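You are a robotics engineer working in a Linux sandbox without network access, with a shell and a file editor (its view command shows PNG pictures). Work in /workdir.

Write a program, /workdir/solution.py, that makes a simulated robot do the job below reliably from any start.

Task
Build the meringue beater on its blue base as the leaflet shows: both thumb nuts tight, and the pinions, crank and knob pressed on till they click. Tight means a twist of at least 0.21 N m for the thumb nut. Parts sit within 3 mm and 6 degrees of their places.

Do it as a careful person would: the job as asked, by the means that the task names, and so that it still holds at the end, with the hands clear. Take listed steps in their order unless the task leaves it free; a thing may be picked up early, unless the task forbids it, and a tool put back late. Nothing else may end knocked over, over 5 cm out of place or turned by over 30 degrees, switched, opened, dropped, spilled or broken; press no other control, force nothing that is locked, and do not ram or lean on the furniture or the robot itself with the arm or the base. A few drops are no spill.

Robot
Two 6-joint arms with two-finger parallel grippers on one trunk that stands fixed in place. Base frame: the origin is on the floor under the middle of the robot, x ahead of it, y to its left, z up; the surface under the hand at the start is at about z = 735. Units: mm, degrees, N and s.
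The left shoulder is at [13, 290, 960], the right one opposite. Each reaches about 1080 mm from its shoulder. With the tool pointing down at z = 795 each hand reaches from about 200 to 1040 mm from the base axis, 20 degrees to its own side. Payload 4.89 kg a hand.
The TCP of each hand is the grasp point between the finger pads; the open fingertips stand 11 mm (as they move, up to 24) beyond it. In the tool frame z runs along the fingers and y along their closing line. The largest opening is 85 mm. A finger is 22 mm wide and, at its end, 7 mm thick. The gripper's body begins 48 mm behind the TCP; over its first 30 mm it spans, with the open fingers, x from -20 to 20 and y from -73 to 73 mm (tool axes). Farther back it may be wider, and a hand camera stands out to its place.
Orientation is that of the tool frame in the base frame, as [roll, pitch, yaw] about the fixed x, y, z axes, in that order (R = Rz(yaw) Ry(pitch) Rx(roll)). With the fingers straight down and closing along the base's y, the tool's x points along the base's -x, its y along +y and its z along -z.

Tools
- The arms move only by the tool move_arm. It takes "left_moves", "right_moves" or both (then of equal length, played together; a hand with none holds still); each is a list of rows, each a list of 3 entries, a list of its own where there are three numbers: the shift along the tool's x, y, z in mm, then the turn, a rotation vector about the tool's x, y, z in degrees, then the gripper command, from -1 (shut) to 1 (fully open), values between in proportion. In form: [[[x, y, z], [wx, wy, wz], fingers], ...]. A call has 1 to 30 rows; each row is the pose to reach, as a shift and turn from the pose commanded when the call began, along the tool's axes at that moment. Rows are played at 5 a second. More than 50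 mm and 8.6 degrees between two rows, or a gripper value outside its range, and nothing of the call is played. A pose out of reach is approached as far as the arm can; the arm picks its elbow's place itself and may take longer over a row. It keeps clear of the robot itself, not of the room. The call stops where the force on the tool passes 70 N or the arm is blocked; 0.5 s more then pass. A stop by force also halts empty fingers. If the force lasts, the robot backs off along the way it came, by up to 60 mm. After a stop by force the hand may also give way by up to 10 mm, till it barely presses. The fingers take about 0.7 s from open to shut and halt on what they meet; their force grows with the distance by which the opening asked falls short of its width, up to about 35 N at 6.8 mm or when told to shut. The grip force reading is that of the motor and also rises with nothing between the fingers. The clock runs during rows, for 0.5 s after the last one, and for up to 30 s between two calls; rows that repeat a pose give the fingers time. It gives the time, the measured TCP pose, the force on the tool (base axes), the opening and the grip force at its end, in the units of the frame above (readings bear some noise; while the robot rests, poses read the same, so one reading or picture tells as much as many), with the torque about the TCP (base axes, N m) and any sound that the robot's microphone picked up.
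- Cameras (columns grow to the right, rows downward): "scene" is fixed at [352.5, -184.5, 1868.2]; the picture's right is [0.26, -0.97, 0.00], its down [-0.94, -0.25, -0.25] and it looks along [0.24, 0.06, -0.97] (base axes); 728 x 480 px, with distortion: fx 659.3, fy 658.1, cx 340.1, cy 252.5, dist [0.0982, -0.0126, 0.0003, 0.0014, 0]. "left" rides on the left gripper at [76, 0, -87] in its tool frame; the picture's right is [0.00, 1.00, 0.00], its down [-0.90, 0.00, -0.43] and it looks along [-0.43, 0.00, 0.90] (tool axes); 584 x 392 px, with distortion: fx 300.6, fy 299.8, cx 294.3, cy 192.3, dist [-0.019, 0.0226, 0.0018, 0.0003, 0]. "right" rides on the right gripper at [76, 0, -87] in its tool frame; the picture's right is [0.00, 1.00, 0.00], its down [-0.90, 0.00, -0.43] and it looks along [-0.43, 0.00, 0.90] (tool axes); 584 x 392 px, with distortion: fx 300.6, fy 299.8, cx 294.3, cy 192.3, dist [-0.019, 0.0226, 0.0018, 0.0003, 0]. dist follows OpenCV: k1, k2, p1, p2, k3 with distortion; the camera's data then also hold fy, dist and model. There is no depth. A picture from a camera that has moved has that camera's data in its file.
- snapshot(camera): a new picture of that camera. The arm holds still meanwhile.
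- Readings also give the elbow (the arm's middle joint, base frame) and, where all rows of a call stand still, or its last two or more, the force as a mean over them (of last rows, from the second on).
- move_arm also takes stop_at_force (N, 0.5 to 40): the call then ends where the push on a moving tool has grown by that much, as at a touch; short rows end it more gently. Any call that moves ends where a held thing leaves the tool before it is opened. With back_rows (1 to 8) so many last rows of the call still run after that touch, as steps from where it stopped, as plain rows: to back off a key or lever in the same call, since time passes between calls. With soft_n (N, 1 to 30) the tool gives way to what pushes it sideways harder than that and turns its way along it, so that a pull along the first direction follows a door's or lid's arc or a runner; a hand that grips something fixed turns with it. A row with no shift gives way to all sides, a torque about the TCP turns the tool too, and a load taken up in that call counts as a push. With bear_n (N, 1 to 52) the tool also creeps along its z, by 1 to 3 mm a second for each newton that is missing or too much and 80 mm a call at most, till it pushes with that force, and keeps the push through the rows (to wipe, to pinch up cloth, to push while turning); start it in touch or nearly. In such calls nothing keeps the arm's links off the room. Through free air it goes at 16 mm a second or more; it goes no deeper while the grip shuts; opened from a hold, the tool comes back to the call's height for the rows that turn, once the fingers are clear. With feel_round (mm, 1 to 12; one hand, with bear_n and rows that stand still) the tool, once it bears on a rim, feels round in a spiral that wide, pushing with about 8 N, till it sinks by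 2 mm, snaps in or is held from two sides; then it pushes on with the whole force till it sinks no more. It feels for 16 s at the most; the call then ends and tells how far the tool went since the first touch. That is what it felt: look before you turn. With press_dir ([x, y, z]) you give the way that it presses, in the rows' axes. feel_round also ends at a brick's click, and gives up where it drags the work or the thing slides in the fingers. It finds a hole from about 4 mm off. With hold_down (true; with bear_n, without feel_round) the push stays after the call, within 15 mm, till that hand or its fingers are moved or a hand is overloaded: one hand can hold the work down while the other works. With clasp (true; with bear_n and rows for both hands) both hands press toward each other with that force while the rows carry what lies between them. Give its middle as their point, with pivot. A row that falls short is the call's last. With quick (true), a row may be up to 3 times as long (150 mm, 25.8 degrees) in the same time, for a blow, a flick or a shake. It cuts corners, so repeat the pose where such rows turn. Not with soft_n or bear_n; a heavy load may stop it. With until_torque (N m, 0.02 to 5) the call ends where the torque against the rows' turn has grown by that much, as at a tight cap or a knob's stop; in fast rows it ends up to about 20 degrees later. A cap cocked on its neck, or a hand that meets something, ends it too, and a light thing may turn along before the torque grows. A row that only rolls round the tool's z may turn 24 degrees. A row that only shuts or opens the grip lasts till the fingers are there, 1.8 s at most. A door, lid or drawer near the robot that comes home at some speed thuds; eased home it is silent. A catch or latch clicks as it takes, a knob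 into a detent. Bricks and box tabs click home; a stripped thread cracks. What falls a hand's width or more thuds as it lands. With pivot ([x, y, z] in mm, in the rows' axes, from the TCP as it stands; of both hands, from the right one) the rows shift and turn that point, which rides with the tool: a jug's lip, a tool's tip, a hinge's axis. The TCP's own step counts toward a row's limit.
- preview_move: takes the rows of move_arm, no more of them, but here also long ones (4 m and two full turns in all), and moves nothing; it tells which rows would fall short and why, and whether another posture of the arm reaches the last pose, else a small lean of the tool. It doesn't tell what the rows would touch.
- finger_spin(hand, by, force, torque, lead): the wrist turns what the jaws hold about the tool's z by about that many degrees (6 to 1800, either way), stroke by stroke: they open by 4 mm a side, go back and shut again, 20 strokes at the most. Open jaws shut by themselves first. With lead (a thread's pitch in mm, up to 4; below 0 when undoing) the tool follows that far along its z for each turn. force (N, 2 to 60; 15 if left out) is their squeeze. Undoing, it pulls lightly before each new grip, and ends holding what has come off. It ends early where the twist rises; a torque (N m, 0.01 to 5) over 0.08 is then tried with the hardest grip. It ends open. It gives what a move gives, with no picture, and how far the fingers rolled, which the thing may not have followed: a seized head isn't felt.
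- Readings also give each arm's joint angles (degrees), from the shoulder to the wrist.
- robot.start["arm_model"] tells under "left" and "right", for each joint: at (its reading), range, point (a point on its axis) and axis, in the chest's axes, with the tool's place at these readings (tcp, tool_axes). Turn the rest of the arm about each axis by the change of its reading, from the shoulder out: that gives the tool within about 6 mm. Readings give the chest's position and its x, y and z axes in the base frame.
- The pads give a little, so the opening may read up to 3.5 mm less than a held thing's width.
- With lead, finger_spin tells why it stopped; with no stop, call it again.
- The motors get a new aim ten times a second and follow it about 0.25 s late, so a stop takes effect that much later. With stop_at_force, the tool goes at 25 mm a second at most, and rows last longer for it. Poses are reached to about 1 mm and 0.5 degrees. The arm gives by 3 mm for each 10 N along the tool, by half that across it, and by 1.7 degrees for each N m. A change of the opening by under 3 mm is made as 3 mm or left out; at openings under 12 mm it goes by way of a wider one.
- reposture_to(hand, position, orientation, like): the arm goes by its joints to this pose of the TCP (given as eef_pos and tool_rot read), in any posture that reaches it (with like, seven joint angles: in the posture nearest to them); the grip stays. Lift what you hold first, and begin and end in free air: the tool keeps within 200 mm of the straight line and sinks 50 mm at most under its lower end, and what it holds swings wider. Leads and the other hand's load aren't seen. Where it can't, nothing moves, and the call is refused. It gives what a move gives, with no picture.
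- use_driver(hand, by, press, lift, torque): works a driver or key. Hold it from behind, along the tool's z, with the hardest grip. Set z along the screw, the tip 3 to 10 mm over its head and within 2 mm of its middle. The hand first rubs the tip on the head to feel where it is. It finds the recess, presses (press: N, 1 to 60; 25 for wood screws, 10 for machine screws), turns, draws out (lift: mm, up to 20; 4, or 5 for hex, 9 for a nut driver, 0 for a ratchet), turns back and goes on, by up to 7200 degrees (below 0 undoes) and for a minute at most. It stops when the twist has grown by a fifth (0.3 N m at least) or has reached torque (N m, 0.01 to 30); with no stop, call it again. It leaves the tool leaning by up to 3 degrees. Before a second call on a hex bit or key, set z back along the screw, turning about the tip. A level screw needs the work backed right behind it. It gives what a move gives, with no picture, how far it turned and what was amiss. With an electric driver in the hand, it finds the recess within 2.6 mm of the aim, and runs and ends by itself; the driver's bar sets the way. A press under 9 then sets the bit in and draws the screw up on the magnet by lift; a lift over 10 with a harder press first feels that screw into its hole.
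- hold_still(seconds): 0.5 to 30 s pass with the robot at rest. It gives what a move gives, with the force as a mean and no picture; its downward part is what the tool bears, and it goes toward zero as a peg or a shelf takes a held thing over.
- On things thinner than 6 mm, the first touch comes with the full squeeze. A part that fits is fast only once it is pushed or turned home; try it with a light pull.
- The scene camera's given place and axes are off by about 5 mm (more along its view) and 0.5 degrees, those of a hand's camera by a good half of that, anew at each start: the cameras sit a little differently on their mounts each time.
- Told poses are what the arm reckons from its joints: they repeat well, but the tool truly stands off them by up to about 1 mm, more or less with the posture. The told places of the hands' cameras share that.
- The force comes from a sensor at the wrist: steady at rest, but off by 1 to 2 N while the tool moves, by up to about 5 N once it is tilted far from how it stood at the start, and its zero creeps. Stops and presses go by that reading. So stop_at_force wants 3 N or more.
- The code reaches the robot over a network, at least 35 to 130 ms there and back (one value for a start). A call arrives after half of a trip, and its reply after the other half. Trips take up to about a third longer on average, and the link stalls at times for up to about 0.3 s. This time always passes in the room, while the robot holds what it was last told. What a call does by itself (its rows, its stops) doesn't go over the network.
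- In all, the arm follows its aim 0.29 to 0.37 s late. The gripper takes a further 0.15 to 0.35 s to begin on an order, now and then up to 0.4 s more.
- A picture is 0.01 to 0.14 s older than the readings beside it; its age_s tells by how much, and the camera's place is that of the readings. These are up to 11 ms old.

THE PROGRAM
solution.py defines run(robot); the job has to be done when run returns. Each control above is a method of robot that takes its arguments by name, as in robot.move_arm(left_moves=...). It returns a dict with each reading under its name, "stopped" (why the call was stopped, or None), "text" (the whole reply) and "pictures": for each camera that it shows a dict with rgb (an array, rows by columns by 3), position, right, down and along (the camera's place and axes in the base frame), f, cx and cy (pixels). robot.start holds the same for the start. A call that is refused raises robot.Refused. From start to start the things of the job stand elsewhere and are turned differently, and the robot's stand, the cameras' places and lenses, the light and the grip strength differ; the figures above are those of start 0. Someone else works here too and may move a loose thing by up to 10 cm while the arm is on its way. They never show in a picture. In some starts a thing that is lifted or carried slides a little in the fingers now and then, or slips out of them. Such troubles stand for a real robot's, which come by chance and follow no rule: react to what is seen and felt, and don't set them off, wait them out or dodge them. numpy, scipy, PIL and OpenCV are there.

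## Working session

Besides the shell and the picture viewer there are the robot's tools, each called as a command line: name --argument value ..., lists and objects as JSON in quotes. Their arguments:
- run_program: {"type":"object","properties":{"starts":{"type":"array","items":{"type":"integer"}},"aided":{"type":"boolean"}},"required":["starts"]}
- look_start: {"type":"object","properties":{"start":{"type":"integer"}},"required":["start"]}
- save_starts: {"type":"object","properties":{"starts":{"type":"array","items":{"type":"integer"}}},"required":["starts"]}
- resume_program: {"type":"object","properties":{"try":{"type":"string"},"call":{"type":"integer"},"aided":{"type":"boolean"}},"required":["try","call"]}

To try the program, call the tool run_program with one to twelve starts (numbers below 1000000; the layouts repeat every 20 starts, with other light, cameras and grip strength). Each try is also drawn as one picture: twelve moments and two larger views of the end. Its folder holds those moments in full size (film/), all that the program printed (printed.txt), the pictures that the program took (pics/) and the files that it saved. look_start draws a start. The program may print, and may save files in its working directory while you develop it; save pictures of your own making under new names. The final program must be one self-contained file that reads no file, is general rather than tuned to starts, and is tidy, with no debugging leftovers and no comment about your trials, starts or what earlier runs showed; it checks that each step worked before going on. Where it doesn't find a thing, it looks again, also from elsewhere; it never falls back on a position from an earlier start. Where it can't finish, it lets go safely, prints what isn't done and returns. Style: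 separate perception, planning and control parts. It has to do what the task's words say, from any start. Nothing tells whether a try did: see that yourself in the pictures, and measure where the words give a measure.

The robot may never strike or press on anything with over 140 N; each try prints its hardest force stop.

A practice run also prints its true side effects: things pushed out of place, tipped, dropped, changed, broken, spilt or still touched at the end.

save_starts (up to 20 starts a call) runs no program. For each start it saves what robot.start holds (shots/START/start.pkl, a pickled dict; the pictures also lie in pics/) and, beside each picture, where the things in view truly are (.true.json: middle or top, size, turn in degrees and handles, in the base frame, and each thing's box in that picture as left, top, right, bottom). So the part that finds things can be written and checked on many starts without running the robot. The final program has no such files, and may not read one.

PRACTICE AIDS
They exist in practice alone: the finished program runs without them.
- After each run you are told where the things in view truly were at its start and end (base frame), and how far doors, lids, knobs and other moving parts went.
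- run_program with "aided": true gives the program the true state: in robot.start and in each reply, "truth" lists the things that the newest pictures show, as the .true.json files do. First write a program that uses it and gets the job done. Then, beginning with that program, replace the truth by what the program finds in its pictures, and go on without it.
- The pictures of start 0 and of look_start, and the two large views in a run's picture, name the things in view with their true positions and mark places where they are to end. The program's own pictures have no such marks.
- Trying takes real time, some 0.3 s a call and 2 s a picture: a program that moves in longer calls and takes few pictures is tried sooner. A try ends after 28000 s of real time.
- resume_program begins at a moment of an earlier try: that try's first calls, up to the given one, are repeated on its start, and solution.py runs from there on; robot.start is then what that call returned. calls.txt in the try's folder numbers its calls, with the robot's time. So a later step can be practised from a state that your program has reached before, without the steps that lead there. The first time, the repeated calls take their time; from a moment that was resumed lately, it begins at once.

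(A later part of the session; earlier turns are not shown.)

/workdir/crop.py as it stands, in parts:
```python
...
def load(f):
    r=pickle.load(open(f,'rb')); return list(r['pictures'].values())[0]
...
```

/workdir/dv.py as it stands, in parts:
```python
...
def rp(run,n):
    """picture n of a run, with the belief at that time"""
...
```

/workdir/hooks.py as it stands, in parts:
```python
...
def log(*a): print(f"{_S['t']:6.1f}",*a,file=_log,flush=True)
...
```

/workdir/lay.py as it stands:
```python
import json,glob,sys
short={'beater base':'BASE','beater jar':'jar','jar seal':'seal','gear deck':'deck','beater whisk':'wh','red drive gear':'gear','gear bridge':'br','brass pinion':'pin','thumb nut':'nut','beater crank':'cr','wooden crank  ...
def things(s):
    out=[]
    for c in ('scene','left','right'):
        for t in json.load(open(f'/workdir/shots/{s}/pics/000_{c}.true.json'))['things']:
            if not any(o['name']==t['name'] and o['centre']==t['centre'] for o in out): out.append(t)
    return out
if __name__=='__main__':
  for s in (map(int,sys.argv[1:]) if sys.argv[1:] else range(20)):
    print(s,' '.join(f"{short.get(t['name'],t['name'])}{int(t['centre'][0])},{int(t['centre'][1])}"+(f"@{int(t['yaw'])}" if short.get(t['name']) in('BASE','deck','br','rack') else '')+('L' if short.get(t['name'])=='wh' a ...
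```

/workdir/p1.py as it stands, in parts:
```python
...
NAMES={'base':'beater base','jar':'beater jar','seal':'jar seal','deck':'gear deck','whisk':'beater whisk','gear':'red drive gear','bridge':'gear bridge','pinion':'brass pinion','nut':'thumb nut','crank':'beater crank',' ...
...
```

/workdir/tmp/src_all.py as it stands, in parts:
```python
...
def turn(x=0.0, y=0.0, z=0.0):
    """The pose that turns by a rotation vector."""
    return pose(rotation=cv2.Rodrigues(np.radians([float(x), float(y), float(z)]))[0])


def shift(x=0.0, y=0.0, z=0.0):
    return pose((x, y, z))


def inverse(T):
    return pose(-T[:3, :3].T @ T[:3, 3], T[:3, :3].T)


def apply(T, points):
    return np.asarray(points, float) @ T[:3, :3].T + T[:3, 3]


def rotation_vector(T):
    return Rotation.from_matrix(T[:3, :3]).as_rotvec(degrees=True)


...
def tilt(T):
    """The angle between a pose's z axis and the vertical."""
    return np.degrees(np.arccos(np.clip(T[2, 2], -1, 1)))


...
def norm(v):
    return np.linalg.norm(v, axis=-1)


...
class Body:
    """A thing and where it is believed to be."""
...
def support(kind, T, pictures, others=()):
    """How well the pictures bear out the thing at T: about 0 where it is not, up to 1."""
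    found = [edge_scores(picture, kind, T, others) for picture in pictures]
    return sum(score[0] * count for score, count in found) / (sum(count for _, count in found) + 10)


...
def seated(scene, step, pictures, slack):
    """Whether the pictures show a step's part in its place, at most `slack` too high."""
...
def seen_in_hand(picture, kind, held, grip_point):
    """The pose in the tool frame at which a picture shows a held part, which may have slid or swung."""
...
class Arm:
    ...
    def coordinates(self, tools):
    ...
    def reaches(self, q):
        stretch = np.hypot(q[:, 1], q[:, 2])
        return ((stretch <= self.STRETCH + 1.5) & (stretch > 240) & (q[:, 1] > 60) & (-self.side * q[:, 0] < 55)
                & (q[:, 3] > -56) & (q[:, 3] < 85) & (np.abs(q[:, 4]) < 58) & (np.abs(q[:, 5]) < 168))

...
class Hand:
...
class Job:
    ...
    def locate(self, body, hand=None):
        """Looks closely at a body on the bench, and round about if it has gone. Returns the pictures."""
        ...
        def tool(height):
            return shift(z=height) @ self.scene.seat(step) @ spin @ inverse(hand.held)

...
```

```bash
cd /workdir; cut -c1-150 runs/014_start11/log.txt | head -52; echo; sed -n '/CARRY jar/,/took jar/p' runs/014_start0/log.txt | cut -c1-150 | head -14; echo; awk '$1>476 && $1<540' runs/014_start0/log.txt | cut -c1-150; cat w.py dv.py | head -80
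```

```text
   8.7 mount left [ 74.2  -0.  -87.8] 0.98
  13.2    OFF [-1.5 -2.8  1.3] [ 311.5  452.8 1078.7] 15 [-151.8, -240.1, 1282.0]|left joints allow a turn about the tool's z of: [130.0, -210.0]|ches
  19.4 mount right [ 75.    0.  -87.2] 0.96
  19.4    p5 detect leaflet 1.36/0.90@1100,-90 0.98/0.53@1301,247 0.66/0.23@905,-186
  19.4    p5 detect base 1.58/0.76@878,-99 0.66/0.22@927,-343 0.63/0.14@875,-47
  19.4    p5 detect deck 1.59/0.76@941,-329 1.03/0.47@941,-329
  19.4    p5 detect rack 1.47/0.62@947,272 0.67/0.20@947,239 0.61/0.16@834,-315
  19.4    p5 detect seal 1.60/0.81@941,101
  19.4    p5 detect gear 0.95/0.16@637,-1
  19.4    p5 detect bridge 1.75/0.87@830,-340 1.06/0.48@829,-340 1.06/0.45@832,-344
  19.4    p5 detect jar 0.68/0.31@633,-132
  19.4    p5 detect nut 1.58/0.81@762,92 1.56/0.77@689,87 0.85/0.35@706,-345
  19.4    p5 detect pinion 0.91/0.19@638,147 0.89/0.12@992,-145
  19.4    p5 detect whisk 1.56/0.69@797,286 0.92/0.42@786,216 0.81/0.28@1123,105
  19.4    p5 detect crank 1.18/0.40@723,-363 1.03/0.35@1110,109 1.00/0.35@1099,115
  19.4    p5 detect block 1.69/0.75@736,-275
  19.4    p5 detect knob 1.01/0.37@719,-352 0.97/0.35@715,-350 0.77/0.27@727,-365
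  56.8    p7 detect whisk 1.07/0.50@787,217 1.07/0.49@787,215 0.89/0.51@787,215
  64.5    p9 detect crank 0.86/0.33@1062,110 0.81/0.27@1060,116 0.73/0.25@1081,115
  71.0    p11 detect crank 0.74/0.22@1058,110 0.74/0.23@1057,114 0.73/0.23@1184,55
  82.1 mount left [ 74.2  -0.  -87.8] 0.98
  93.3 mount right [ 75.    0.  -87.2] 0.96
  93.3    p17 detect crank 1.20/0.52@1172,108 1.14/0.38@1171,112 1.07/0.35@1172,112
 101.2    OFF [ 0.4 -1.3  3.3] [ 309.6 -448.7 1076.7] 15 -151.9, -238.0, 1280.1]|right joints allow a turn about the tool's z of: [210.0, -130.0]|ches
 108.8    p19 detect crank 0.79/0.29@1076,115 0.77/0.28@1091,108 0.74/0.25@1075,116
 116.0    p21 detect crank 0.84/0.35@1058,108 0.73/0.24@1070,103 0.72/0.23@1088,115
 123.2    p23 detect crank 0.78/0.30@1079,109 0.73/0.24@1088,115 0.71/0.22@1070,103
 130.5    p25 detect crank 0.81/0.32@1058,108 0.77/0.28@1076,114 0.74/0.25@1076,115
 140.4 mount left [ 74.2  -0.  -87.8] 0.98
 151.9 mount right [ 74.9   0.1 -87.2] 0.99
 151.9    p31 detect crank 0.97/0.25@1062,115 0.91/0.28@1062,109 0.87/0.29@1062,109
 167.4    p33 detect crank 0.78/0.23@1056,114 0.75/0.21@1064,112 0.73/0.23@1058,108
 174.0    p35 detect crank 0.83/0.27@1069,111 0.81/0.25@1057,114 0.75/0.25@1060,112
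 181.3    p37 detect crank 0.81/0.26@1060,112 0.81/0.25@1057,115 0.76/0.26@1058,111
 188.7    p39 detect crank 0.81/0.25@1062,112 0.77/0.23@1057,115 0.75/0.25@1057,112
 188.7 front -0.48
 188.7 TOW 22.7 (array([-27. ,  -7.2,   0. ]), (82.0, 0, 42))
 195.3    OFF [ 0.3  3.5 -1.4] [ 309.7  446.5 1081.4] 20 , -239.8, 1283.0]|left joints allow a turn about the tool's z of: [130.0, -210.0]|chest posit
 203.4    p41 detect base 1.53/0.73@878,-99 0.57/0.10@882,-153 0.53/0.11@876,-46
 203.4 TROUBLE the base cannot be taken that way
 203.4 recover
 203.4 TOW 22.9 (array([-27. ,  -7.2,   0. ]), (-82.0, 0, 42))
 212.9    p43 detect base 1.53/0.73@878,-100 0.57/0.10@882,-153 0.53/0.11@876,-46
 219.5    p44 refit [-0.  -0.1  0.3] [ 0. -0. -0.] [878.3 -99.5  -0.2] h92.8 t0.1
 226.2   took base lean 44 r [ 872.9 -173.   789.9] w14.1 F[-0.1  0.9  1.9] load [878.3 -99.6   0.1] h92.7 t0.1
 230.2   let go r [ 847.7 -179.1  790. ] w13.6 F[7.9 3.6 2.4] load [ 852.9 -105.5    0.3] h93.0 t0.2
 244.6    p46 track True [ 857.9 -105.4    0.4] h89.7 t0.0 
 244.6 TOW 6.5 (array([-11.1,  -1.3,   0. ]), (82.0, 0, 42))
 257.6    p48 detect base 1.53/0.70@865,-106 0.60/0.14@860,-157 0.57/0.12@871,-54
 267.6    p49 refit [-0.  -0.1 -0.2] [0.1 0.1 0.1] [ 865.  -106.2   -0.3] h84.2 t0.0
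 274.5   took base lean 44 l [874.7 -12.  790.2] w14.1 F[ 0.9 -2.2  0.7] load [ 864.9 -106.1   -0.5] h84.3 t0.1
 276.7   let go l [866.2 -10.8 790.4] w14.1 F[8.1 2.5 0. ] load [ 857.7 -105.1   -0.2] h84.7 t0.2

  18.6 CARRY jar L lean 0 cost 2 from [476.7 150.3] to seat
  56.0    p7 detect jar 0.95/0.53@477,150
  61.0    p8 refit None [477.3 149.7   0.4] h2.3 t0.2
  61.0 TROUBLE the jar has moved
  61.0 recover
  61.0 CARRY jar L lean 0 cost 2 from [477.3 149.9] to seat
  71.3    p10 detect jar 0.89/0.49@441,185
  79.1    p12 detect jar 0.86/0.45@441,185
  87.0    p14 detect jar 0.88/0.52@441,185
  91.7    p15 refit [-0.1 -0.   0.2] [-0.1 -0.2 -0.2] [440.6 185.    0.3] h-0.3 t0.2
  98.6   took jar lean 0 l [398.4 161.2 845.9] w4.0 F[-1.6  0.   0.5] load [440.7 184.9   0.5] h-0.4 t0.3

 476.9 CARRY whisk L lean 30 cost 11 from [380. -40.] to seat
 489.7    p56 detect whisk 1.18/0.61@388,-40 1.12/0.58@389,-40 0.67/0.12@246,-120
 500.9    p57 refit [-0.2  0.  -0.5] [-0.  -0.3 -0.1] [ 387.1 -109.7   13.9] h88.6 t86.9
 507.6   took whisk lean 30 l [391.6  39.6 767. ] w8.1 F[-1.8  0.6 -1. ] load [ 386.9 -109.6   13.4] h83.3 t86.9
 509.8 TROUBLE the left hand has no free way
 509.8 recover
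 512.2 TROUBLE the left hand has no free way
 512.2 recover
 519.8    p58 in hand [-0.3 -0.  -0.3] [-0.1 -0.   0.1] sup 0.69
 524.8    touch short 3.7 l [430.8 105.8 885.3] w8.1 F[ 0.  -0.5  1. ] load [440.5  99.4   0.8] h-44.7 t0.3
 524.8   let go l [430.8 105.8 885.3] w8.1 F[ 0.  -0.5  1. ] load [440.5  99.4   0.8] h-44.7 t0.3
 537.9    p60 detect whisk 1.79/0.83@440,100 0.68/0.14@555,238 0.55/0.19@553,213
 537.9 CARRY whisk L lean 0 cost 3 from [439.7  99.6] to seat
"""w.py RUN n[:kind[:half]] ... [-n no overlay] : view logged pictures"""
from dv import *
import sys
a=[x for x in sys.argv[1:] if x[0]!='-']; ims=[]; run=a[0]; size=330 if len(a)>5 else 400
for x in a[1:]:
    if 'start' in x: run=x; continue
    f=x.split(':'); v=rp(run,int(f[0]))
    if len(f)==1: im=show(v,[] if '-n' in sys.argv else v.scene.bodies,size=size)
    else:
        bs=[b for b in v.scene.bodies if b.kind.name.startswith(f[1])]; b=min(bs,key=lambda b:norm(b.middle-v.tool[:3,3]))
        im=show(v,[] if '-n' in sys.argv else [b],float(f[2]) if len(f)>2 else b.kind.shape.size*.7,size=size,c=b.middle,others=v.scene.bodies)
    ims.append(im)
w=max(i.shape[1] for i in ims); ims=[np.pad(i,((0,0),(0,w-i.shape[1]),(0,0))) for i in ims]
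grid(ims,min(len(ims),2 if w>size else 3 if len(ims)>4 else 4))
"""dev: load the sources + drawing helpers"""
import os; os.environ.setdefault('OMP_NUM_THREADS','1'); os.environ.setdefault('OPENBLAS_NUM_THREADS','1')
import pickle, glob, time, json, build
_src=build.source(); open('/workdir/tmp/src_all.py','w').write(_src)
exec(compile(_src,'/workdir/tmp/src_all.py','exec'))
np.set_printoptions(precision=2,suppress=True,linewidth=170)
def tool_of(s,h): return pose(s[h+'_eef_pos'],Rotation.from_euler('xyz',s[h+'_tool_rot'],degrees=True).as_matrix())
def load_views(files):
    R=[pickle.load(open(f,'rb')) for f in files]; out=[]; M={}
    for h in ('left','right'):
        sh=[r['pictures'][h] for r in R if h in r['pictures'] and r['state'][h+'_width']>84]
        if sh: M[h]=find_mount(sh)[0]
    for f,r in zip(files,R):
        h,p=list(r['pictures'].items())[0]; T=tool_of(r['state'],h)
        v=Picture(p,T,M[h],r['state'][h+'_width']); v.name=f.split('/')[-1][:-4]; v.truth=r.get('truth'); v.hand=h; out.append(v)
    return out
def show(v,bodies,half=None,size=400,c=None,gain=1.2,others=(),label=''):
    if half is None:
        s=-size/v.height; M=np.array([[s,0,-s*v.width],[0,s,size]]); dims=(int(-s*v.width),size)
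    else:
        c=bodies[0].middle if c is None else np.array(c,float); u=v.project(c); d=(c-v.eye)@v.camera[:3,2]
        s=-size/(2*half*v.data['f']/d); M=np.array([[s,0,size/2-s*u[0]],[0,s,size/2-s*u[1]]]); dims=(size,size)
    im=np.clip(cv2.warpAffine(v.data['rgb'][:,:,::-1],M,dims,flags=cv2.INTER_CUBIC)*gain,0,255).astype(np.uint8)
    for b in bodies:
        P,_=outline_in(v,b.kind,b.pose,[o for o in list(bodies)+list(others) if o is not b],2000)
        for q in v.project(apply(b.pose,P))*s+M[:,2]: cv2.circle(im,tuple(np.round(q*8).astype(int)),6,(0,255,0),-1,cv2.LINE_AA,3)
    cv2.putText(im,getattr(v,'name','')+' '+label,(3,14),0,0.45,(0,255,255),1)
    return im
def grid(ims,n,out='/workdir/tmp/a.png'):
    ims=list(ims)
    while len(ims)%n: ims.append(np.zeros_like(ims[0]))
    cv2.imwrite(out,np.vstack([np.hstack(ims[i:i+n]) for i in range(0,len(ims),n)]))
def pv(f):
    r=pickle.load(open(f if f.endswith('.pkl') else f+'.pkl','rb')); h,p=list(r['pictures'].items())[0]; T=tool_of(r['state'],h)
    v=Picture(p,T,inverse(T)@r['camera'],r['state'][h+'_width']); v.name=f.split('/')[-1]; v.hand=h; v.tool=T; return v
def last(): return sorted(glob.glob('/workdir/runs/*'))[-1]+'/'
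def survey_views(s):
    d=glob.glob(f'/workdir/runs/01[12]_start{20+s}')[0]
    return load_views([f'{d}/{h}{k}.pkl' for h in ('left','right') for k in range(3)])
def ortho(V,level,area,cell=1.0):
    x,y=np.meshgrid(np.arange(area[2],area[0],-cell),np.arange(area[3],area[1],-cell),indexing='ij'); P=np.dstack([x,y,np.full_like(x,735+level)]); out=[]
    for v in V:
        px=v.project(P); out.append(np.clip(v.sample(v.image,px)*v.contains(px)[...,None]*1.1,0,255).astype(np.uint8)[...,::-1])
    return out
KINDS={k.name:k for k in (BASE,JAR,SEAL,DECK,WHISK,PINION,GEAR,BRIDGE,NUT,CRANK,KNOB,RACK,BLOCK,BRIDGE_REST,LEAFLET)}
def saved_bodies(s): return [Body(KINDS[n],T) for n,T in pickle.load(open(f'/workdir/tmp/scene{s}.pkl','rb'))[2]]
def rp(run,n):
    """picture n of a run, with the belief at that time"""
    d=glob.glob(f'/workdir/runs/*{run}')[-1] if not run.startswith('/') else run
    d=sorted(glob.glob(f'/workdir/runs/*{run}'))[-1]
    r=pickle.load(open(f'{d}/p{n:03d}.pkl','rb')); data=dict(r['data'],rgb=cv2.imdecode(r['png'],1))
    v=Picture(data,r['tool'],r['mount'],r['width']); v.name=f'p{n}'; v.truth=r['truth']; v.hand=r['hand']; v.held=r['held']; v.t=r['t']
    sc=Scene(); sc.bench=Bench(*r['bench']); sc.bodies=[Body(KINDS[k],T,b) for k,T,b in r['bodies']]; sc.built={k:sc.bodies[i] for k,i in r['built'].items()}
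    v.scene=sc; v.load=None if r['load'] is None else sc.bodies[r['load']]
    return v
```

```bash
cd /workdir; cat build.py
cat > e7.py <<'E'
def run(robot):
    h=Hand(robot,'left',1); out=open('log.txt','w')
    def pv(T):
        s=inverse(h.tool)@T
        r=robot.preview_move(left_moves=[[s[:3,3].tolist(),rotation_vector(s).tolist(),1]])
        return r
    first=True
    for lean in (57,40,20,0):
      for y in (30,200,-100):
        for z in (790,900):
          res=[]
          for x in range(500,199,-25):
            T=shift(x,y,z)@turn(y=-lean)@turn(y=180)
            q=h.arm.coordinates(T[None])
            r=pv(T)
            if first: print(r,file=out); first=False
            print(lean,x,y,z,h.arm.reaches(q)[0],np.round(q[0]),r['text'][:260].replace('\n','|'),file=out)
E
python3 build.py e7.py
```

```text
import glob, sys, re
def source(final=False, upto='99'):
    parts=[open(f).read().rstrip('\n') for f in sorted(glob.glob('/workdir/src/*.py')) if f.split('/')[-1][:2]<=upto]
    text='\n\n\n'.join(parts)+'\n'
    if final:
        text=re.sub(r'\n*# ?BEGINDEV.*?# ?ENDDEV\n','\n',text,flags=re.S)
        text=''.join(l for l in text.splitlines(True) if not l.rstrip().endswith('#DEV'))
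    return text
if __name__=='__main__':
    text=source('--final' in sys.argv)
    extra=[a for a in sys.argv[1:] if a.endswith('.py')]
    for f in extra: text+='\n\n'+open(f).read()
    open('/workdir/solution.py','w').write(text); compile(text,'solution.py','exec'); print(len(text.splitlines()),'lines')
2121 lines
```

run_program --starts '[3]' --aided true

```text
start 3: the program ran to its end; ended at 23 s after 312 calls; force stops 0; side effects: none; picture: runs/015_start3/film.png
truly, at the start (base frame, mm): beater base middle [679.0, -57.0, 829.0], turned -90.0 degrees; beater jar middle [547.0, 397.0, 791.0], turned 25.0 degrees; jar seal middle [693.0, 143.0, 741.0], turned -105.0 degrees; gear deck middle [739.0, -307.0, 752.0], turned -95.0 degrees; beater whisk middle [771.0, 184.0, 805.0], turned -127.0 degrees; beater whisk middle [785.0, 18.0, 805.0], turned 3.0 degrees; red drive gear middle [451.0, -176.0, 763.0], turned 151.0 degrees; gear bridge middle [631.0, -290.0, 754.0], turned -90.0 degrees; brass pinion middle [451.0, -100.0, 743.0], turned 104.0 degrees; brass pinion middle [498.0, 190.0, 743.0], turned -110.0 degrees; thumb nut middle [555.0, -359.0, 743.0], turned 159.0 degrees; thumb nut middle [543.0, -20.0, 743.0], turned 30.0 degrees; beater crank middle [453.0, -278.0, 744.0], turned 41.0 degrees; wooden crank knob middle [328.0, 49.0, 746.0], turned 116.0 degrees; bridge rest middle [625.0, -290.0, 743.0], turned -90.0 degrees; gear block middle [537.0, -225.0, 744.0], turned -90.0 degrees
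truly, at the end (base frame, mm): beater base middle [679.0, -57.0, 829.0], turned -90.0 degrees; beater jar middle [547.0, 397.0, 791.0], turned 25.0 degrees; jar seal middle [693.0, 143.0, 741.0], turned -105.0 degrees; gear deck middle [739.0, -307.0, 752.0], turned -95.0 degrees; beater whisk middle [771.0, 184.0, 805.0], turned -127.0 degrees; beater whisk middle [785.0, 18.0, 805.0], turned 3.0 degrees; red drive gear middle [451.0, -176.0, 763.0], turned 151.0 degrees; gear bridge middle [631.0, -290.0, 754.0], turned -90.0 degrees; brass pinion middle [451.0, -100.0, 743.0], turned 104.0 degrees; brass pinion middle [498.0, 190.0, 743.0], turned -110.0 degrees; thumb nut middle [555.0, -359.0, 743.0], turned 159.0 degrees; thumb nut middle [543.0, -20.0, 743.0], turned 30.0 degrees; beater crank middle [453.0, -278.0, 744.0], turned 41.0 degrees; wooden crank knob middle [328.0, 49.0, 746.0], turned 116.0 degrees; bridge rest middle [625.0, -290.0, 743.0], turned -90.0 degrees; gear block middle [537.0, -225.0, 744.0], turned -90.0 degrees
```

```bash
cd /workdir; head -c 900 runs/015_start3/log.txt; echo; tail -n +2 runs/015_start3/log.txt | cut -c1-330 | sed -n '1,9p'; tail -n +2 runs/015_start3/log.txt | sed 's/.*\] //' | sed 's/[0-9.-]\+/N/g' | sort | uniq -c | sort -rn | head
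```

```text
{'stopped': None, 'text': 'every row is in reach', 'every row is in reach': '', 'truth': [{'name': 'beater base', 'centre': [679.0, -57.0, 829.0], 'size': [212.0, 132.0, 188.0], 'yaw': -90.0, 'tilt': 0, 'foot_top_z': [735.0, 923.0]}, {'name': 'beater jar', 'centre': [547.0, 397.0, 791.0], 'size': [100.0, 100.0, 112.0], 'yaw': 25.0, 'tilt': 0, 'foot_top_z': [735.0, 847.0]}, {'name': 'jar seal', 'centre': [693.0, 143.0, 741.0], 'size': [107.0, 107.0, 12.0], 'yaw': -105.0, 'tilt': 0, 'foot_top_z': [735.0, 747.0]}, {'name': 'gear deck', 'centre': [739.0, -307.0, 752.0], 'size': [190.0, 114.0, 34.0], 'yaw': -95.0, 'tilt': 0, 'foot_top_z': [735.0, 769.0]}, {'name': 'beater whisk', 'centre': [771.0, 184.0, 805.0], 'size': [40.0, 40.0, 140.0], 'yaw': -127.0, 'tilt': 0, 'foot_top_z': [735.0, 875.0]}, {'name': 'beater whisk', 'centre': [785.0, 18.0, 805.0], 'size': [40.0, 40.0, 140.0], 'yaw': 3.0,
57 500 30 790 True [ -42.  371. -114.   49.   34.   26.] every row is in reach
57 475 30 790 True [ -44.  356. -112.   48.   36.   28.] every row is in reach
57 450 30 790 True [ -46.  343. -111.   47.   37.   30.] every row is in reach
57 425 30 790 True [ -49.  330. -109.   45.   39.   32.] left hand would fall short: row 1 (row 1: the arm would meet the robot's body; short by 5.0 mm and 1.0 degrees; no clear posture reaches the last pose from here; it does with the tool turned by [-6.0, 11.0, -9.0] degrees about the base axes)
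57 400 30 790 True [ -52.  319. -107.   44.   41.   35.] left hand would fall short: row 1 (row 1: the arm would meet the robot's body; short by 5.0 mm and 1.0 degrees; no clear posture reaches the last pose from here; it does with the tool turned by [-6.0, 11.0, -9.0] degrees about the base axes)
57 375 30 790 True [ -55.  308. -105.   42.   43.   38.] left hand would fall short: row 1 (row 1: the arm would meet the robot's body; short by 4.0 mm and 1.0 degrees; no clear posture reaches the last pose from here; it does with the tool turned by [-6.0, 11.0, -9.0] degrees about the base axes)
57 350 30 790 False [ -58.  299. -102.   39.   45.   41.] every row is in reach
57 325 30 790 False [-61. 291. -98.  37.  47.  45.] every row is in reach
57 300 30 790 False [-65. 285. -93.  33.  49.  49.] left hand would fall short: row 1 (row 1: the arm would meet the robot's body; short by 8.0 mm and 1.0 degrees; no clear posture reaches the last pose from here; it does with the tool turned by [0.0, 15.0, 0.0] degrees about the base axes)
    255 every row is in reach
     49 degrees about the base axes)
      8 left hand would fall short: row N (row N: the arm would meet the robot's body; short by N mm and N degrees; another posture of the arm reaches the last pose)
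```

```bash
cd /workdir; cat > tmp/a.py <<'E'
import re
from collections import defaultdict
D=defaultdict(str)
for l in open('/workdir/runs/015_start3/log.txt').readlines()[1:]:
    a=l.split(); k=(a[0],a[2],a[3]); D[k]+=('.' if 'every row' in l else 'X' if 'meet' in l else '?') if a[4]=='True' else (',' if 'every row' in l else 'x')
for k,v in D.items(): print(k,v)
E
python3 tmp/a.py; grep -o "why[^;]*\|(row 1: [^;]*" runs/015_start3/log.txt | sort | uniq -c
```

```text
('57', '30', '790') ...XXX,,xxxxx
('57', '30', '900') ......,,,,,,,
('57', '200', '790') ..xxxxxxxxxxx
('57', '200', '900') ,,,,,,xxxxxxx
('57', '-100', '790') ..,,,,,,xxxxx
('57', '-100', '900') ..,,,,,,,,,,,
('40', '30', '790') .......,,xxxx
('40', '30', '900') .......,,,,,,
('40', '200', '790') .,,,,,,xxxxxx
('40', '200', '900') ..,,,,,xxxxxx
('40', '-100', '790') ....,,,,,xxxx
('40', '-100', '900') ....,,,,,,,,,
('20', '30', '790') ..........,,,
('20', '30', '900') ..........,,,
('20', '200', '790') ...,,,,,xxxxx
('20', '200', '900') .....,,,,,,,,
('20', '-100', '790') .......,,,,,,
('20', '-100', '900') .......,,,,,,
('0', '30', '790') .............
('0', '30', '900') .............
('0', '200', '790') .......,,,,,x
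('0', '200', '900') ...........,,
('0', '-100', '790') ..........,,,
('0', '-100', '900') ..........,,,
     57 (row 1: the arm would meet the robot's body
```

View /workdir/start0/pics/000_scene.png

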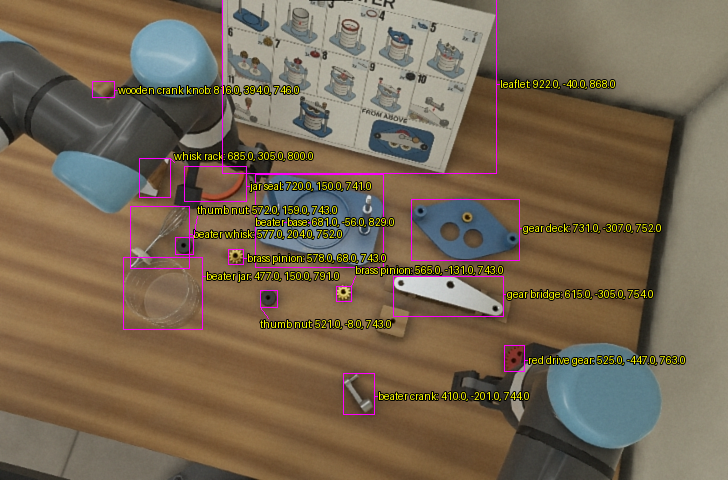

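```bash
cd /workdir; cat s2.py; cat all2.sh; cat p1.py; cat ed.py; python3 - <<'E'
from dv import *
v=rp('014_start11',5)
for t in v.truth: print(t['name'],t['centre'],t['tilt'])
for n in range(5):
  for t in rp('014_start11',n).truth:
    if 'knob' in t['name']: print(n,t['centre'])
E
```

```text
from dv import *
import sys
from lay import things
NAMES={'base':'beater base','jar':'beater jar','seal':'jar seal','deck':'gear deck','whisk':'beater whisk','gear':'red drive gear','bridge':'gear bridge','pinion':'brass pinion','nut':'thumb nut','crank':'beater crank','knob':'wooden crank knob','rack':'whisk rack','leaflet':'leaflet','block':'gear block','bridge rest':'bridge rest'}
for s in map(int,sys.argv[1:]):
    V=survey_views(s); t=time.time()
    tr=things(s)+[x for v in V for x in v.truth or []]
    bench=find_bench(Overview(V,*WHOLE_AREA)); O=Overview(V,bench.low,bench.high); B=[]; out=''
    for kind in (LEAFLET,BASE,DECK,RACK,SEAL,GEAR,BRIDGE,JAR,NUT,PINION,WHISK,CRANK,BLOCK,KNOB):
        F=detect(O,kind,B); n=0; out+=f' {kind.name[:4]}:'
        for _,T in F:
            b=Body(kind,T)
            if overlaps(b,B): continue
            sc,sup=_,0
            e=min([norm(b.middle[:2]-x['centre'][:2]) for x in tr if x['name']==NAMES[kind.name]] or [-1])
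            if n<kind.count:
                B.append(b); out+=f'{sc*100:.0f}/{sup*100:.0f}'+(f'!{e:.0f}' if abs(e)>3 else '')+','
                O.hide(b)
                if kind is LEAFLET: O.confine(bench)
                if kind is BRIDGE: B.append(Body(BRIDGE_REST,T@shift(z=-16))); O.hide(B[-1])
            elif n==kind.count or e<12: out+=f'({sc*100:.0f}/{sup*100:.0f}'+'*'*int(0<=e<12)+')'
            n+=1
    print(s,f'{time.time()-t:.0f}s',out,flush=True)
    pickle.dump((bench.low,bench.high,[(b.kind.name,b.pose) for b in B]),open(f'tmp/scene{s}.pkl','wb'))
python3 $1 0 1 2 3 4 5 6 7 8 9 > tmp/o1.txt 2>&1 &
python3 $1 10 11 12 13 14 15 16 17 18 19 > tmp/o2.txt 2>&1; wait; cat tmp/o1.txt tmp/o2.txt
from dv import *
import sys
from lay import things
NAMES={'base':'beater base','jar':'beater jar','seal':'jar seal','deck':'gear deck','whisk':'beater whisk','gear':'red drive gear','bridge':'gear bridge','pinion':'brass pinion','nut':'thumb nut','crank':'beater crank','knob':'wooden crank knob'}
def scene_of(s):
    lo,hi,B=pickle.load(open(f'tmp/scene{s}.pkl','rb')); sc=Scene(); sc.bench=Bench(lo,hi)
    V=survey_views(s); tr=[x for v in V for x in v.truth]
    for n,T in B:
        b=Body(KINDS[n],T)
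        if n in NAMES:
            t=min([x for x in tr if x['name']==NAMES[n]],key=lambda x:norm(b.middle[:2]-x['centre'][:2]))
            if norm(b.middle[:2]-t['centre'][:2])>30:
                if n=='whisk': b.pose=shift(878,35,739)@turn(z=-42)@WHISK.rests[2].pose
                else: b.pose=shift(*(t['centre'][:2]-b.middle[:2]))@b.pose
        sc.bodies.append(b); b.built_in=n=='base'
    ev=front_evidence(sc.base,V,sc.others(sc.base))
    if ev<0: sc.base.pose=sc.base.pose@turn(z=180)
    t=[x for x in tr if x['name']=='beater base'][0]
    return sc,f"ev {abs(ev):.2f} yawerr {wrap(heading(sc.base.pose)-t['yaw']):.0f}"
if __name__=='__main__':
  arms=[Arm(1),Arm(-1)]
  for s in map(int,sys.argv[1:]):
    sc,out=scene_of(s); out=''; t0=time.time(); at={a:shift(300,450*a.side,1080)@turn(y=180) for a in arms}
    if out_of_reach(arms,sc.base.pose)>0:
        goal=tow_goal(sc,arms); m=plan_tow(sc,arms,goal); out+=f' tow{(goal-sc.base.pose)[:2,3]} {m and m.grip.point}'; sc.base.pose=goal
    for b in hemmed_in(sc,arms):
        m=move_aside(sc,arms,b); out+=f' EARLY {b.kind.name} '+(f'{m.grip.lean}c{m.cost:.0f}' if m else 'NONE')
        if m: b.pose=m.spot.pose
    for st in STEPS:
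        for k in range(4):
            t=time.time(); m=plan_step(sc,arms,st); t=time.time()-t
            if m is None:
                out+=f' [{st.name}: NONE]'; b=[b for b in sc.all(st.kind) if not b.built_in][0]; b.pose=sc.seat(st); b.built_in=True; sc.built[st.name]=b; break
            b=m.body; g=m.grip; c,place=stance(sc,m.arm,b,m.spot,g)
            vp=viewpoints(sc,m.arm,b.middle,130+.55*b.kind.shape.size,ignore=[b])
            r1=vp and route(sc,m.arm,at[m.arm],vp[0][1],85.2); r2=vp and route(sc,m.arm,vp[0][1],m.pick@shift(z=-60),g.opening)
            up=shift(z=20)@m.pick; hov=shift(z=m.spot.rise+35)@place; hov=m.arm.tools(m.arm.drawn_in(m.arm.coordinates(hov[None])))[0]
            r3=route(sc,m.arm,up,hov,g.width,b,g.held)
            at[m.arm]=place@shift(z=-60)
            flag=''.join(n for n,r in zip('abc',(r1,r2,r3)) if not r)
            if flag or g.lean or m.cost>11.5 or not m.spot.seat: out+=f" {b.kind.name}{'' if m.spot.seat else '>bench'}:{'LR'[m.arm.side<0]}{g.lean}c{m.cost:.0f}"+('!'+flag if flag else '')
            b.pose=place@g.held if m.spot.settled is None else m.spot.settled
            if m.spot.seat:
                sc.build_in(st,b); g=st.press or st.screw
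                if g and not plan_finish(sc,arms,st): out+=f' NOFINISH {st.name}'
                break
    print(s,f'{time.time()-t0:.0f}s',out,flush=True)
def sub(f,a,b,n=1):
    import glob
    f=glob.glob(f'/workdir/src/{f}*')[0] if f[0].isdigit() else f
    s=open(f).read(); assert s.count(a)>=1,(f,a); assert n==0 or s.count(a)==1,('many',f,a); open(f,'w').write(s.replace(a,b))
def between(f,a,b,new):
    """replace from the start of a up to (not including) b; b=None: to the end"""
    import glob
    f=glob.glob(f'/workdir/src/{f}*')[0] if f[0].isdigit() else f
    s=open(f).read(); i=s.index(a); j=len(s) if b is None else s.index(b,i+1); open(f,'w').write(s[:i]+new+s[j:])
beater base [878.0, -99.0, 829.0] 0
beater jar [635.0, -132.0, 791.0] 0
jar seal [942.0, 101.0, 741.0] 0
gear deck [942.0, -329.0, 752.0] 0
beater whisk [787.0, 216.0, 753.0] 87
beater whisk [798.0, 286.0, 805.0] 0
red drive gear [637.0, -1.0, 763.0] 0
gear bridge [831.0, -340.0, 754.0] 0
brass pinion [639.0, 148.0, 743.0] 0
brass pinion [993.0, -144.0, 743.0] 0
thumb nut [763.0, 92.0, 743.0] 0
thumb nut [690.0, 87.0, 743.0] 0
beater crank [724.0, -364.0, 744.0] 90
wooden crank knob [843.0, 61.0, 746.0] 80
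gear block [737.0, -275.0, 744.0] 0
bridge rest [825.0, -340.0, 743.0] 0
0 [843.0, 61.0, 746.0]
1 [843.0, 61.0, 746.0]
2 [843.0, 61.0, 746.0]
3 [843.0, 61.0, 746.0]
4 [843.0, 61.0, 746.0]
```

```bash
cd /workdir; cat > h1.py <<'E'
"""in-hand estimates vs truth"""
from dv import *
import sys
from p1 import NAMES
for run in sys.argv[1:]:
    d=sorted(glob.glob(f'runs/*{run}'))[-1]
    for f in sorted(glob.glob(d+'/p*.pkl')):
        n=int(f[-7:-4]); r=pickle.load(open(f,'rb'))
        if r['load'] is None or not r['truth']: continue
        v=rp(run,n); k=v.load.kind
        tr=[t for t in v.truth if t['name']==NAMES[k.name]]
        if not tr: continue
        t=min(tr,key=lambda t:norm(v.load.middle-t['centre']))
        if n and pickle.load(open(f'{d}/p{n-1:03d}.pkl','rb'))['load'] is not None: continue
        g=min(k.grips,key=lambda g:norm(apply(v.held,k.shape.middle)-apply(g.held,k.shape.middle))+10*abs(g.held[2,2]-v.held[2,2]))
        pt=apply(inverse(v.held)@g.held,g.point)
        H=seen_in_hand(v,k,v.held,pt); b=Body(k,v.tool@H)
        R=v.tool[:3,:3]
        print(run[-2:],n,k.name,g.lean,'prior err',np.round((v.load.middle-t['centre'])@R,1),'est err',np.round((b.middle-t['centre'])@R,1),f'tilt prior {tilt(v.load.pose):.1f} est {tilt(b.pose):.1f} true',t['tilt'],f'sup {support(k,v.load.pose,[v]):.2f}>{support(k,b.pose,[v]):.2f}')
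E
python3 h1.py 014_start0 014_start3 014_start11
```

```text
t0 16 jar 0 prior err [-0.5  0.7 -1.3] est err [ 0.9 -0.1 -0.9] tilt prior 0.1 est 0.0 true 0 sup 0.21>0.50
t0 22 whisk 0 prior err [-0.5 -0.2 -1.1] est err [-5.5 -0.1 -0.4] tilt prior 0.2 est 4.8 true 0 sup 0.56>0.64
t0 26 seal 0 prior err [-1.  -0.9  1.4] est err [-0.1 -0.9  0. ] tilt prior 0.2 est 1.4 true 1 sup 0.48>0.66
t0 32 deck 0 prior err [0.5 0.3 0.2] est err [-0.2  0.2 -0.1] tilt prior 0.2 est 0.6 true 0 sup 0.67>0.71
t0 44 whisk 87 prior err [ 0.2 -0.4 -0.3] est err [ 0.4 -0.4 -0.1] tilt prior 86.7 est 86.7 true 87 sup 0.00>0.00
t0 48 whisk 30 prior err [-0.  -0.7  0.1] est err [-0.9 -0.8  0.2] tilt prior 0.1 est 0.6 true 1 sup 0.54>0.57
t0 54 whisk 87 prior err [ 0.9 -0.4  0.5] est err [ 0.8 -0.4  0.4] tilt prior 86.6 est 86.7 true 87 sup 0.65>0.65
t0 58 whisk 30 prior err [ 0.  -0.6 -0.2] est err [-0.3 -0.5 -0.5] tilt prior 0.2 est 0.2 true 0 sup 0.67>0.69
t0 64 whisk 0 prior err [-1.2 -0.6 -1. ] est err [-2.4 -0.6 -0.5] tilt prior 0.2 est 1.3 true 0 sup 0.50>0.54
t0 70 pinion 0 prior err [-0.3 -0.3 -1. ] est err [-0.2 -0.3 -1.2] tilt prior 0.4 est 0.8 true 0 sup 0.43>0.43
t0 80 pinion 0 prior err [-0.3 -0.3  0.1] est err [-0.2 -0.3  0.3] tilt prior 0.3 est 0.9 true 0 sup 0.47>0.48
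t0 90 gear 0 prior err [-0.2 -0.4 -0. ] est err [-0.6 -0.5  1. ] tilt prior 0.3 est 0.3 true 1 sup 0.19>0.21
t0 96 bridge 0 prior err [-0.   0.2 -0. ] est err [-0.1  0.1  0.8] tilt prior 0.3 est 0.4 true 0 sup 0.70>0.73
t0 102 nut 0 prior err [-0.1 -0.5 -0.4] est err [-0.8 -0.5  1.2] tilt prior 0.1 est 0.6 true 0 sup 0.56>0.62
t0 110 nut 0 prior err [ 0.1 -0.6 -0.5] est err [-0.3 -0.6  0.5] tilt prior 0.1 est 0.3 true 0 sup 0.62>0.63
t0 118 crank 70 prior err [-0.  -0.5  0.1] est err [-0.4 -0.7  1.3] tilt prior 22.0 est 16.3 true 22 sup 0.48>0.58
t0 122 crank 0 prior err [ 0.9  0.1 -0.3] est err [0.1 0.3 0.6] tilt prior 0.6 est 3.3 true 0 sup 0.39>0.45
t0 130 knob 40 prior err [ 0.1 -0.1 -0.7] est err [-0.1  0.2 -0.2] tilt prior 0.2 est 0.7 true 2 sup 0.58>0.61
t3 9 jar 0 prior err [-0.5  0.  -1.2] est err [ 0.1 -0.8 -1. ] tilt prior 0.5 est 0.9 true 1 sup 0.32>0.48
t3 15 seal 0 prior err [ 0.2 -1.   1.2] est err [ 0.3 -1.1  0.2] tilt prior 0.2 est 1.9 true 1 sup 0.58>0.66
t3 23 deck 0 prior err [0.3 0.4 0.5] est err [-0.4  0.4  0.2] tilt prior 0.2 est 0.2 true 0 sup 0.65>0.70
t3 29 whisk 0 prior err [-0.5 -0.2  0.3] est err [-2.3 -0.2  0.1] tilt prior 0.1 est 1.7 true 0 sup 0.48>0.49
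t3 35 whisk 0 prior err [-0.3 -0.  -1. ] est err [-1.2 -0.1 -0.6] tilt prior 0.3 est 0.6 true 0 sup 0.48>0.50
t3 41 pinion 0 prior err [ 0.2 -0.1  0.5] est err [ 0.3 -0.2  0.2] tilt prior 0.1 est 0.5 true 0 sup 0.40>0.39
t3 49 pinion 0 prior err [0.3 0.2 0.1] est err [-0.   0.2  0.1] tilt prior 0.4 est 1.1 true 1 sup 0.45>0.45
t3 59 gear 0 prior err [ 0.1  0.4 -0.2] est err [-0.2  0.2  0.4] tilt prior 0.1 est 1.5 true 1 sup 0.19>0.22
t3 65 bridge 0 prior err [-0.1  0.1  0.5] est err [-0.2 -0.   1.2] tilt prior 0.3 est 0.2 true 0 sup 0.76>0.76
t3 71 nut 0 prior err [-0.5  0.4  0.3] est err [-1.2  0.3  1.3] tilt prior 0.1 est 0.6 true 1 sup 0.63>0.64
t3 79 nut 0 prior err [ 0.   0.3 -0.4] est err [ 0.2  0.2 -0.2] tilt prior 0.4 est 4.4 true 1 sup 0.60>0.65
t3 87 crank 70 prior err [-0.1  0.4  0. ] est err [-0.1  0.3  1.1] tilt prior 21.9 est 16.7 true 22 sup 0.50>0.57
t3 91 crank 0 prior err [ 0.6  0.1 -0.1] est err [ 0.6 -0.4 -0.9] tilt prior 0.2 est 1.3 true 0 sup 0.32>0.44
t3 99 knob 40 prior err [-0.4  0.1 -0.5] est err [-0.8  0.5 -0.2] tilt prior 0.1 est 1.3 true 3 sup 0.63>0.67
11 60 jar 0 prior err [ 0.  -1.1 -0.9] est err [ 0.1 -0.3 -1.4] tilt prior 0.3 est 0.3 true 0 sup 0.28>0.32
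11 66 seal 0 prior err [-0.7  0.7  0.7] est err [ 0.1  0.7 -0.7] tilt prior 0.3 est 0.8 true 1 sup 0.58>0.75
11 72 deck 0 prior err [0.4 0.3 0. ] est err [-0.2  0.3 -0.3] tilt prior 0.3 est 0.4 true 0 sup 0.68>0.77
11 76 deck 0 prior err [-0.1  0.3  0.6] est err [-0.2  0.3  0.2] tilt prior 0.1 est 0.2 true 0 sup 0.74>0.74
11 82 whisk 30 prior err [ 0.4  0.  -0. ] est err [ 0.7 -0.  -0.4] tilt prior 0.2 est 0.5 true 0 sup 0.50>0.54
11 88 whisk 30 prior err [ 0.3 -0.3 -0.3] est err [-0.1  0.1 -0.5] tilt prior 0.2 est 0.6 true 1 sup 0.60>0.60
11 94 pinion 0 prior err [-0.8 -0.2 -0.1] est err [-0.7 -0.3  0.1] tilt prior 0.1 est 0.3 true 1 sup 0.40>0.42
11 108 pinion 30 prior err [-0.  -1.3 -1.6] est err [ 0.1 -0.9 -0.5] tilt prior 0.1 est 0.3 true 5 sup 0.28>0.41
```

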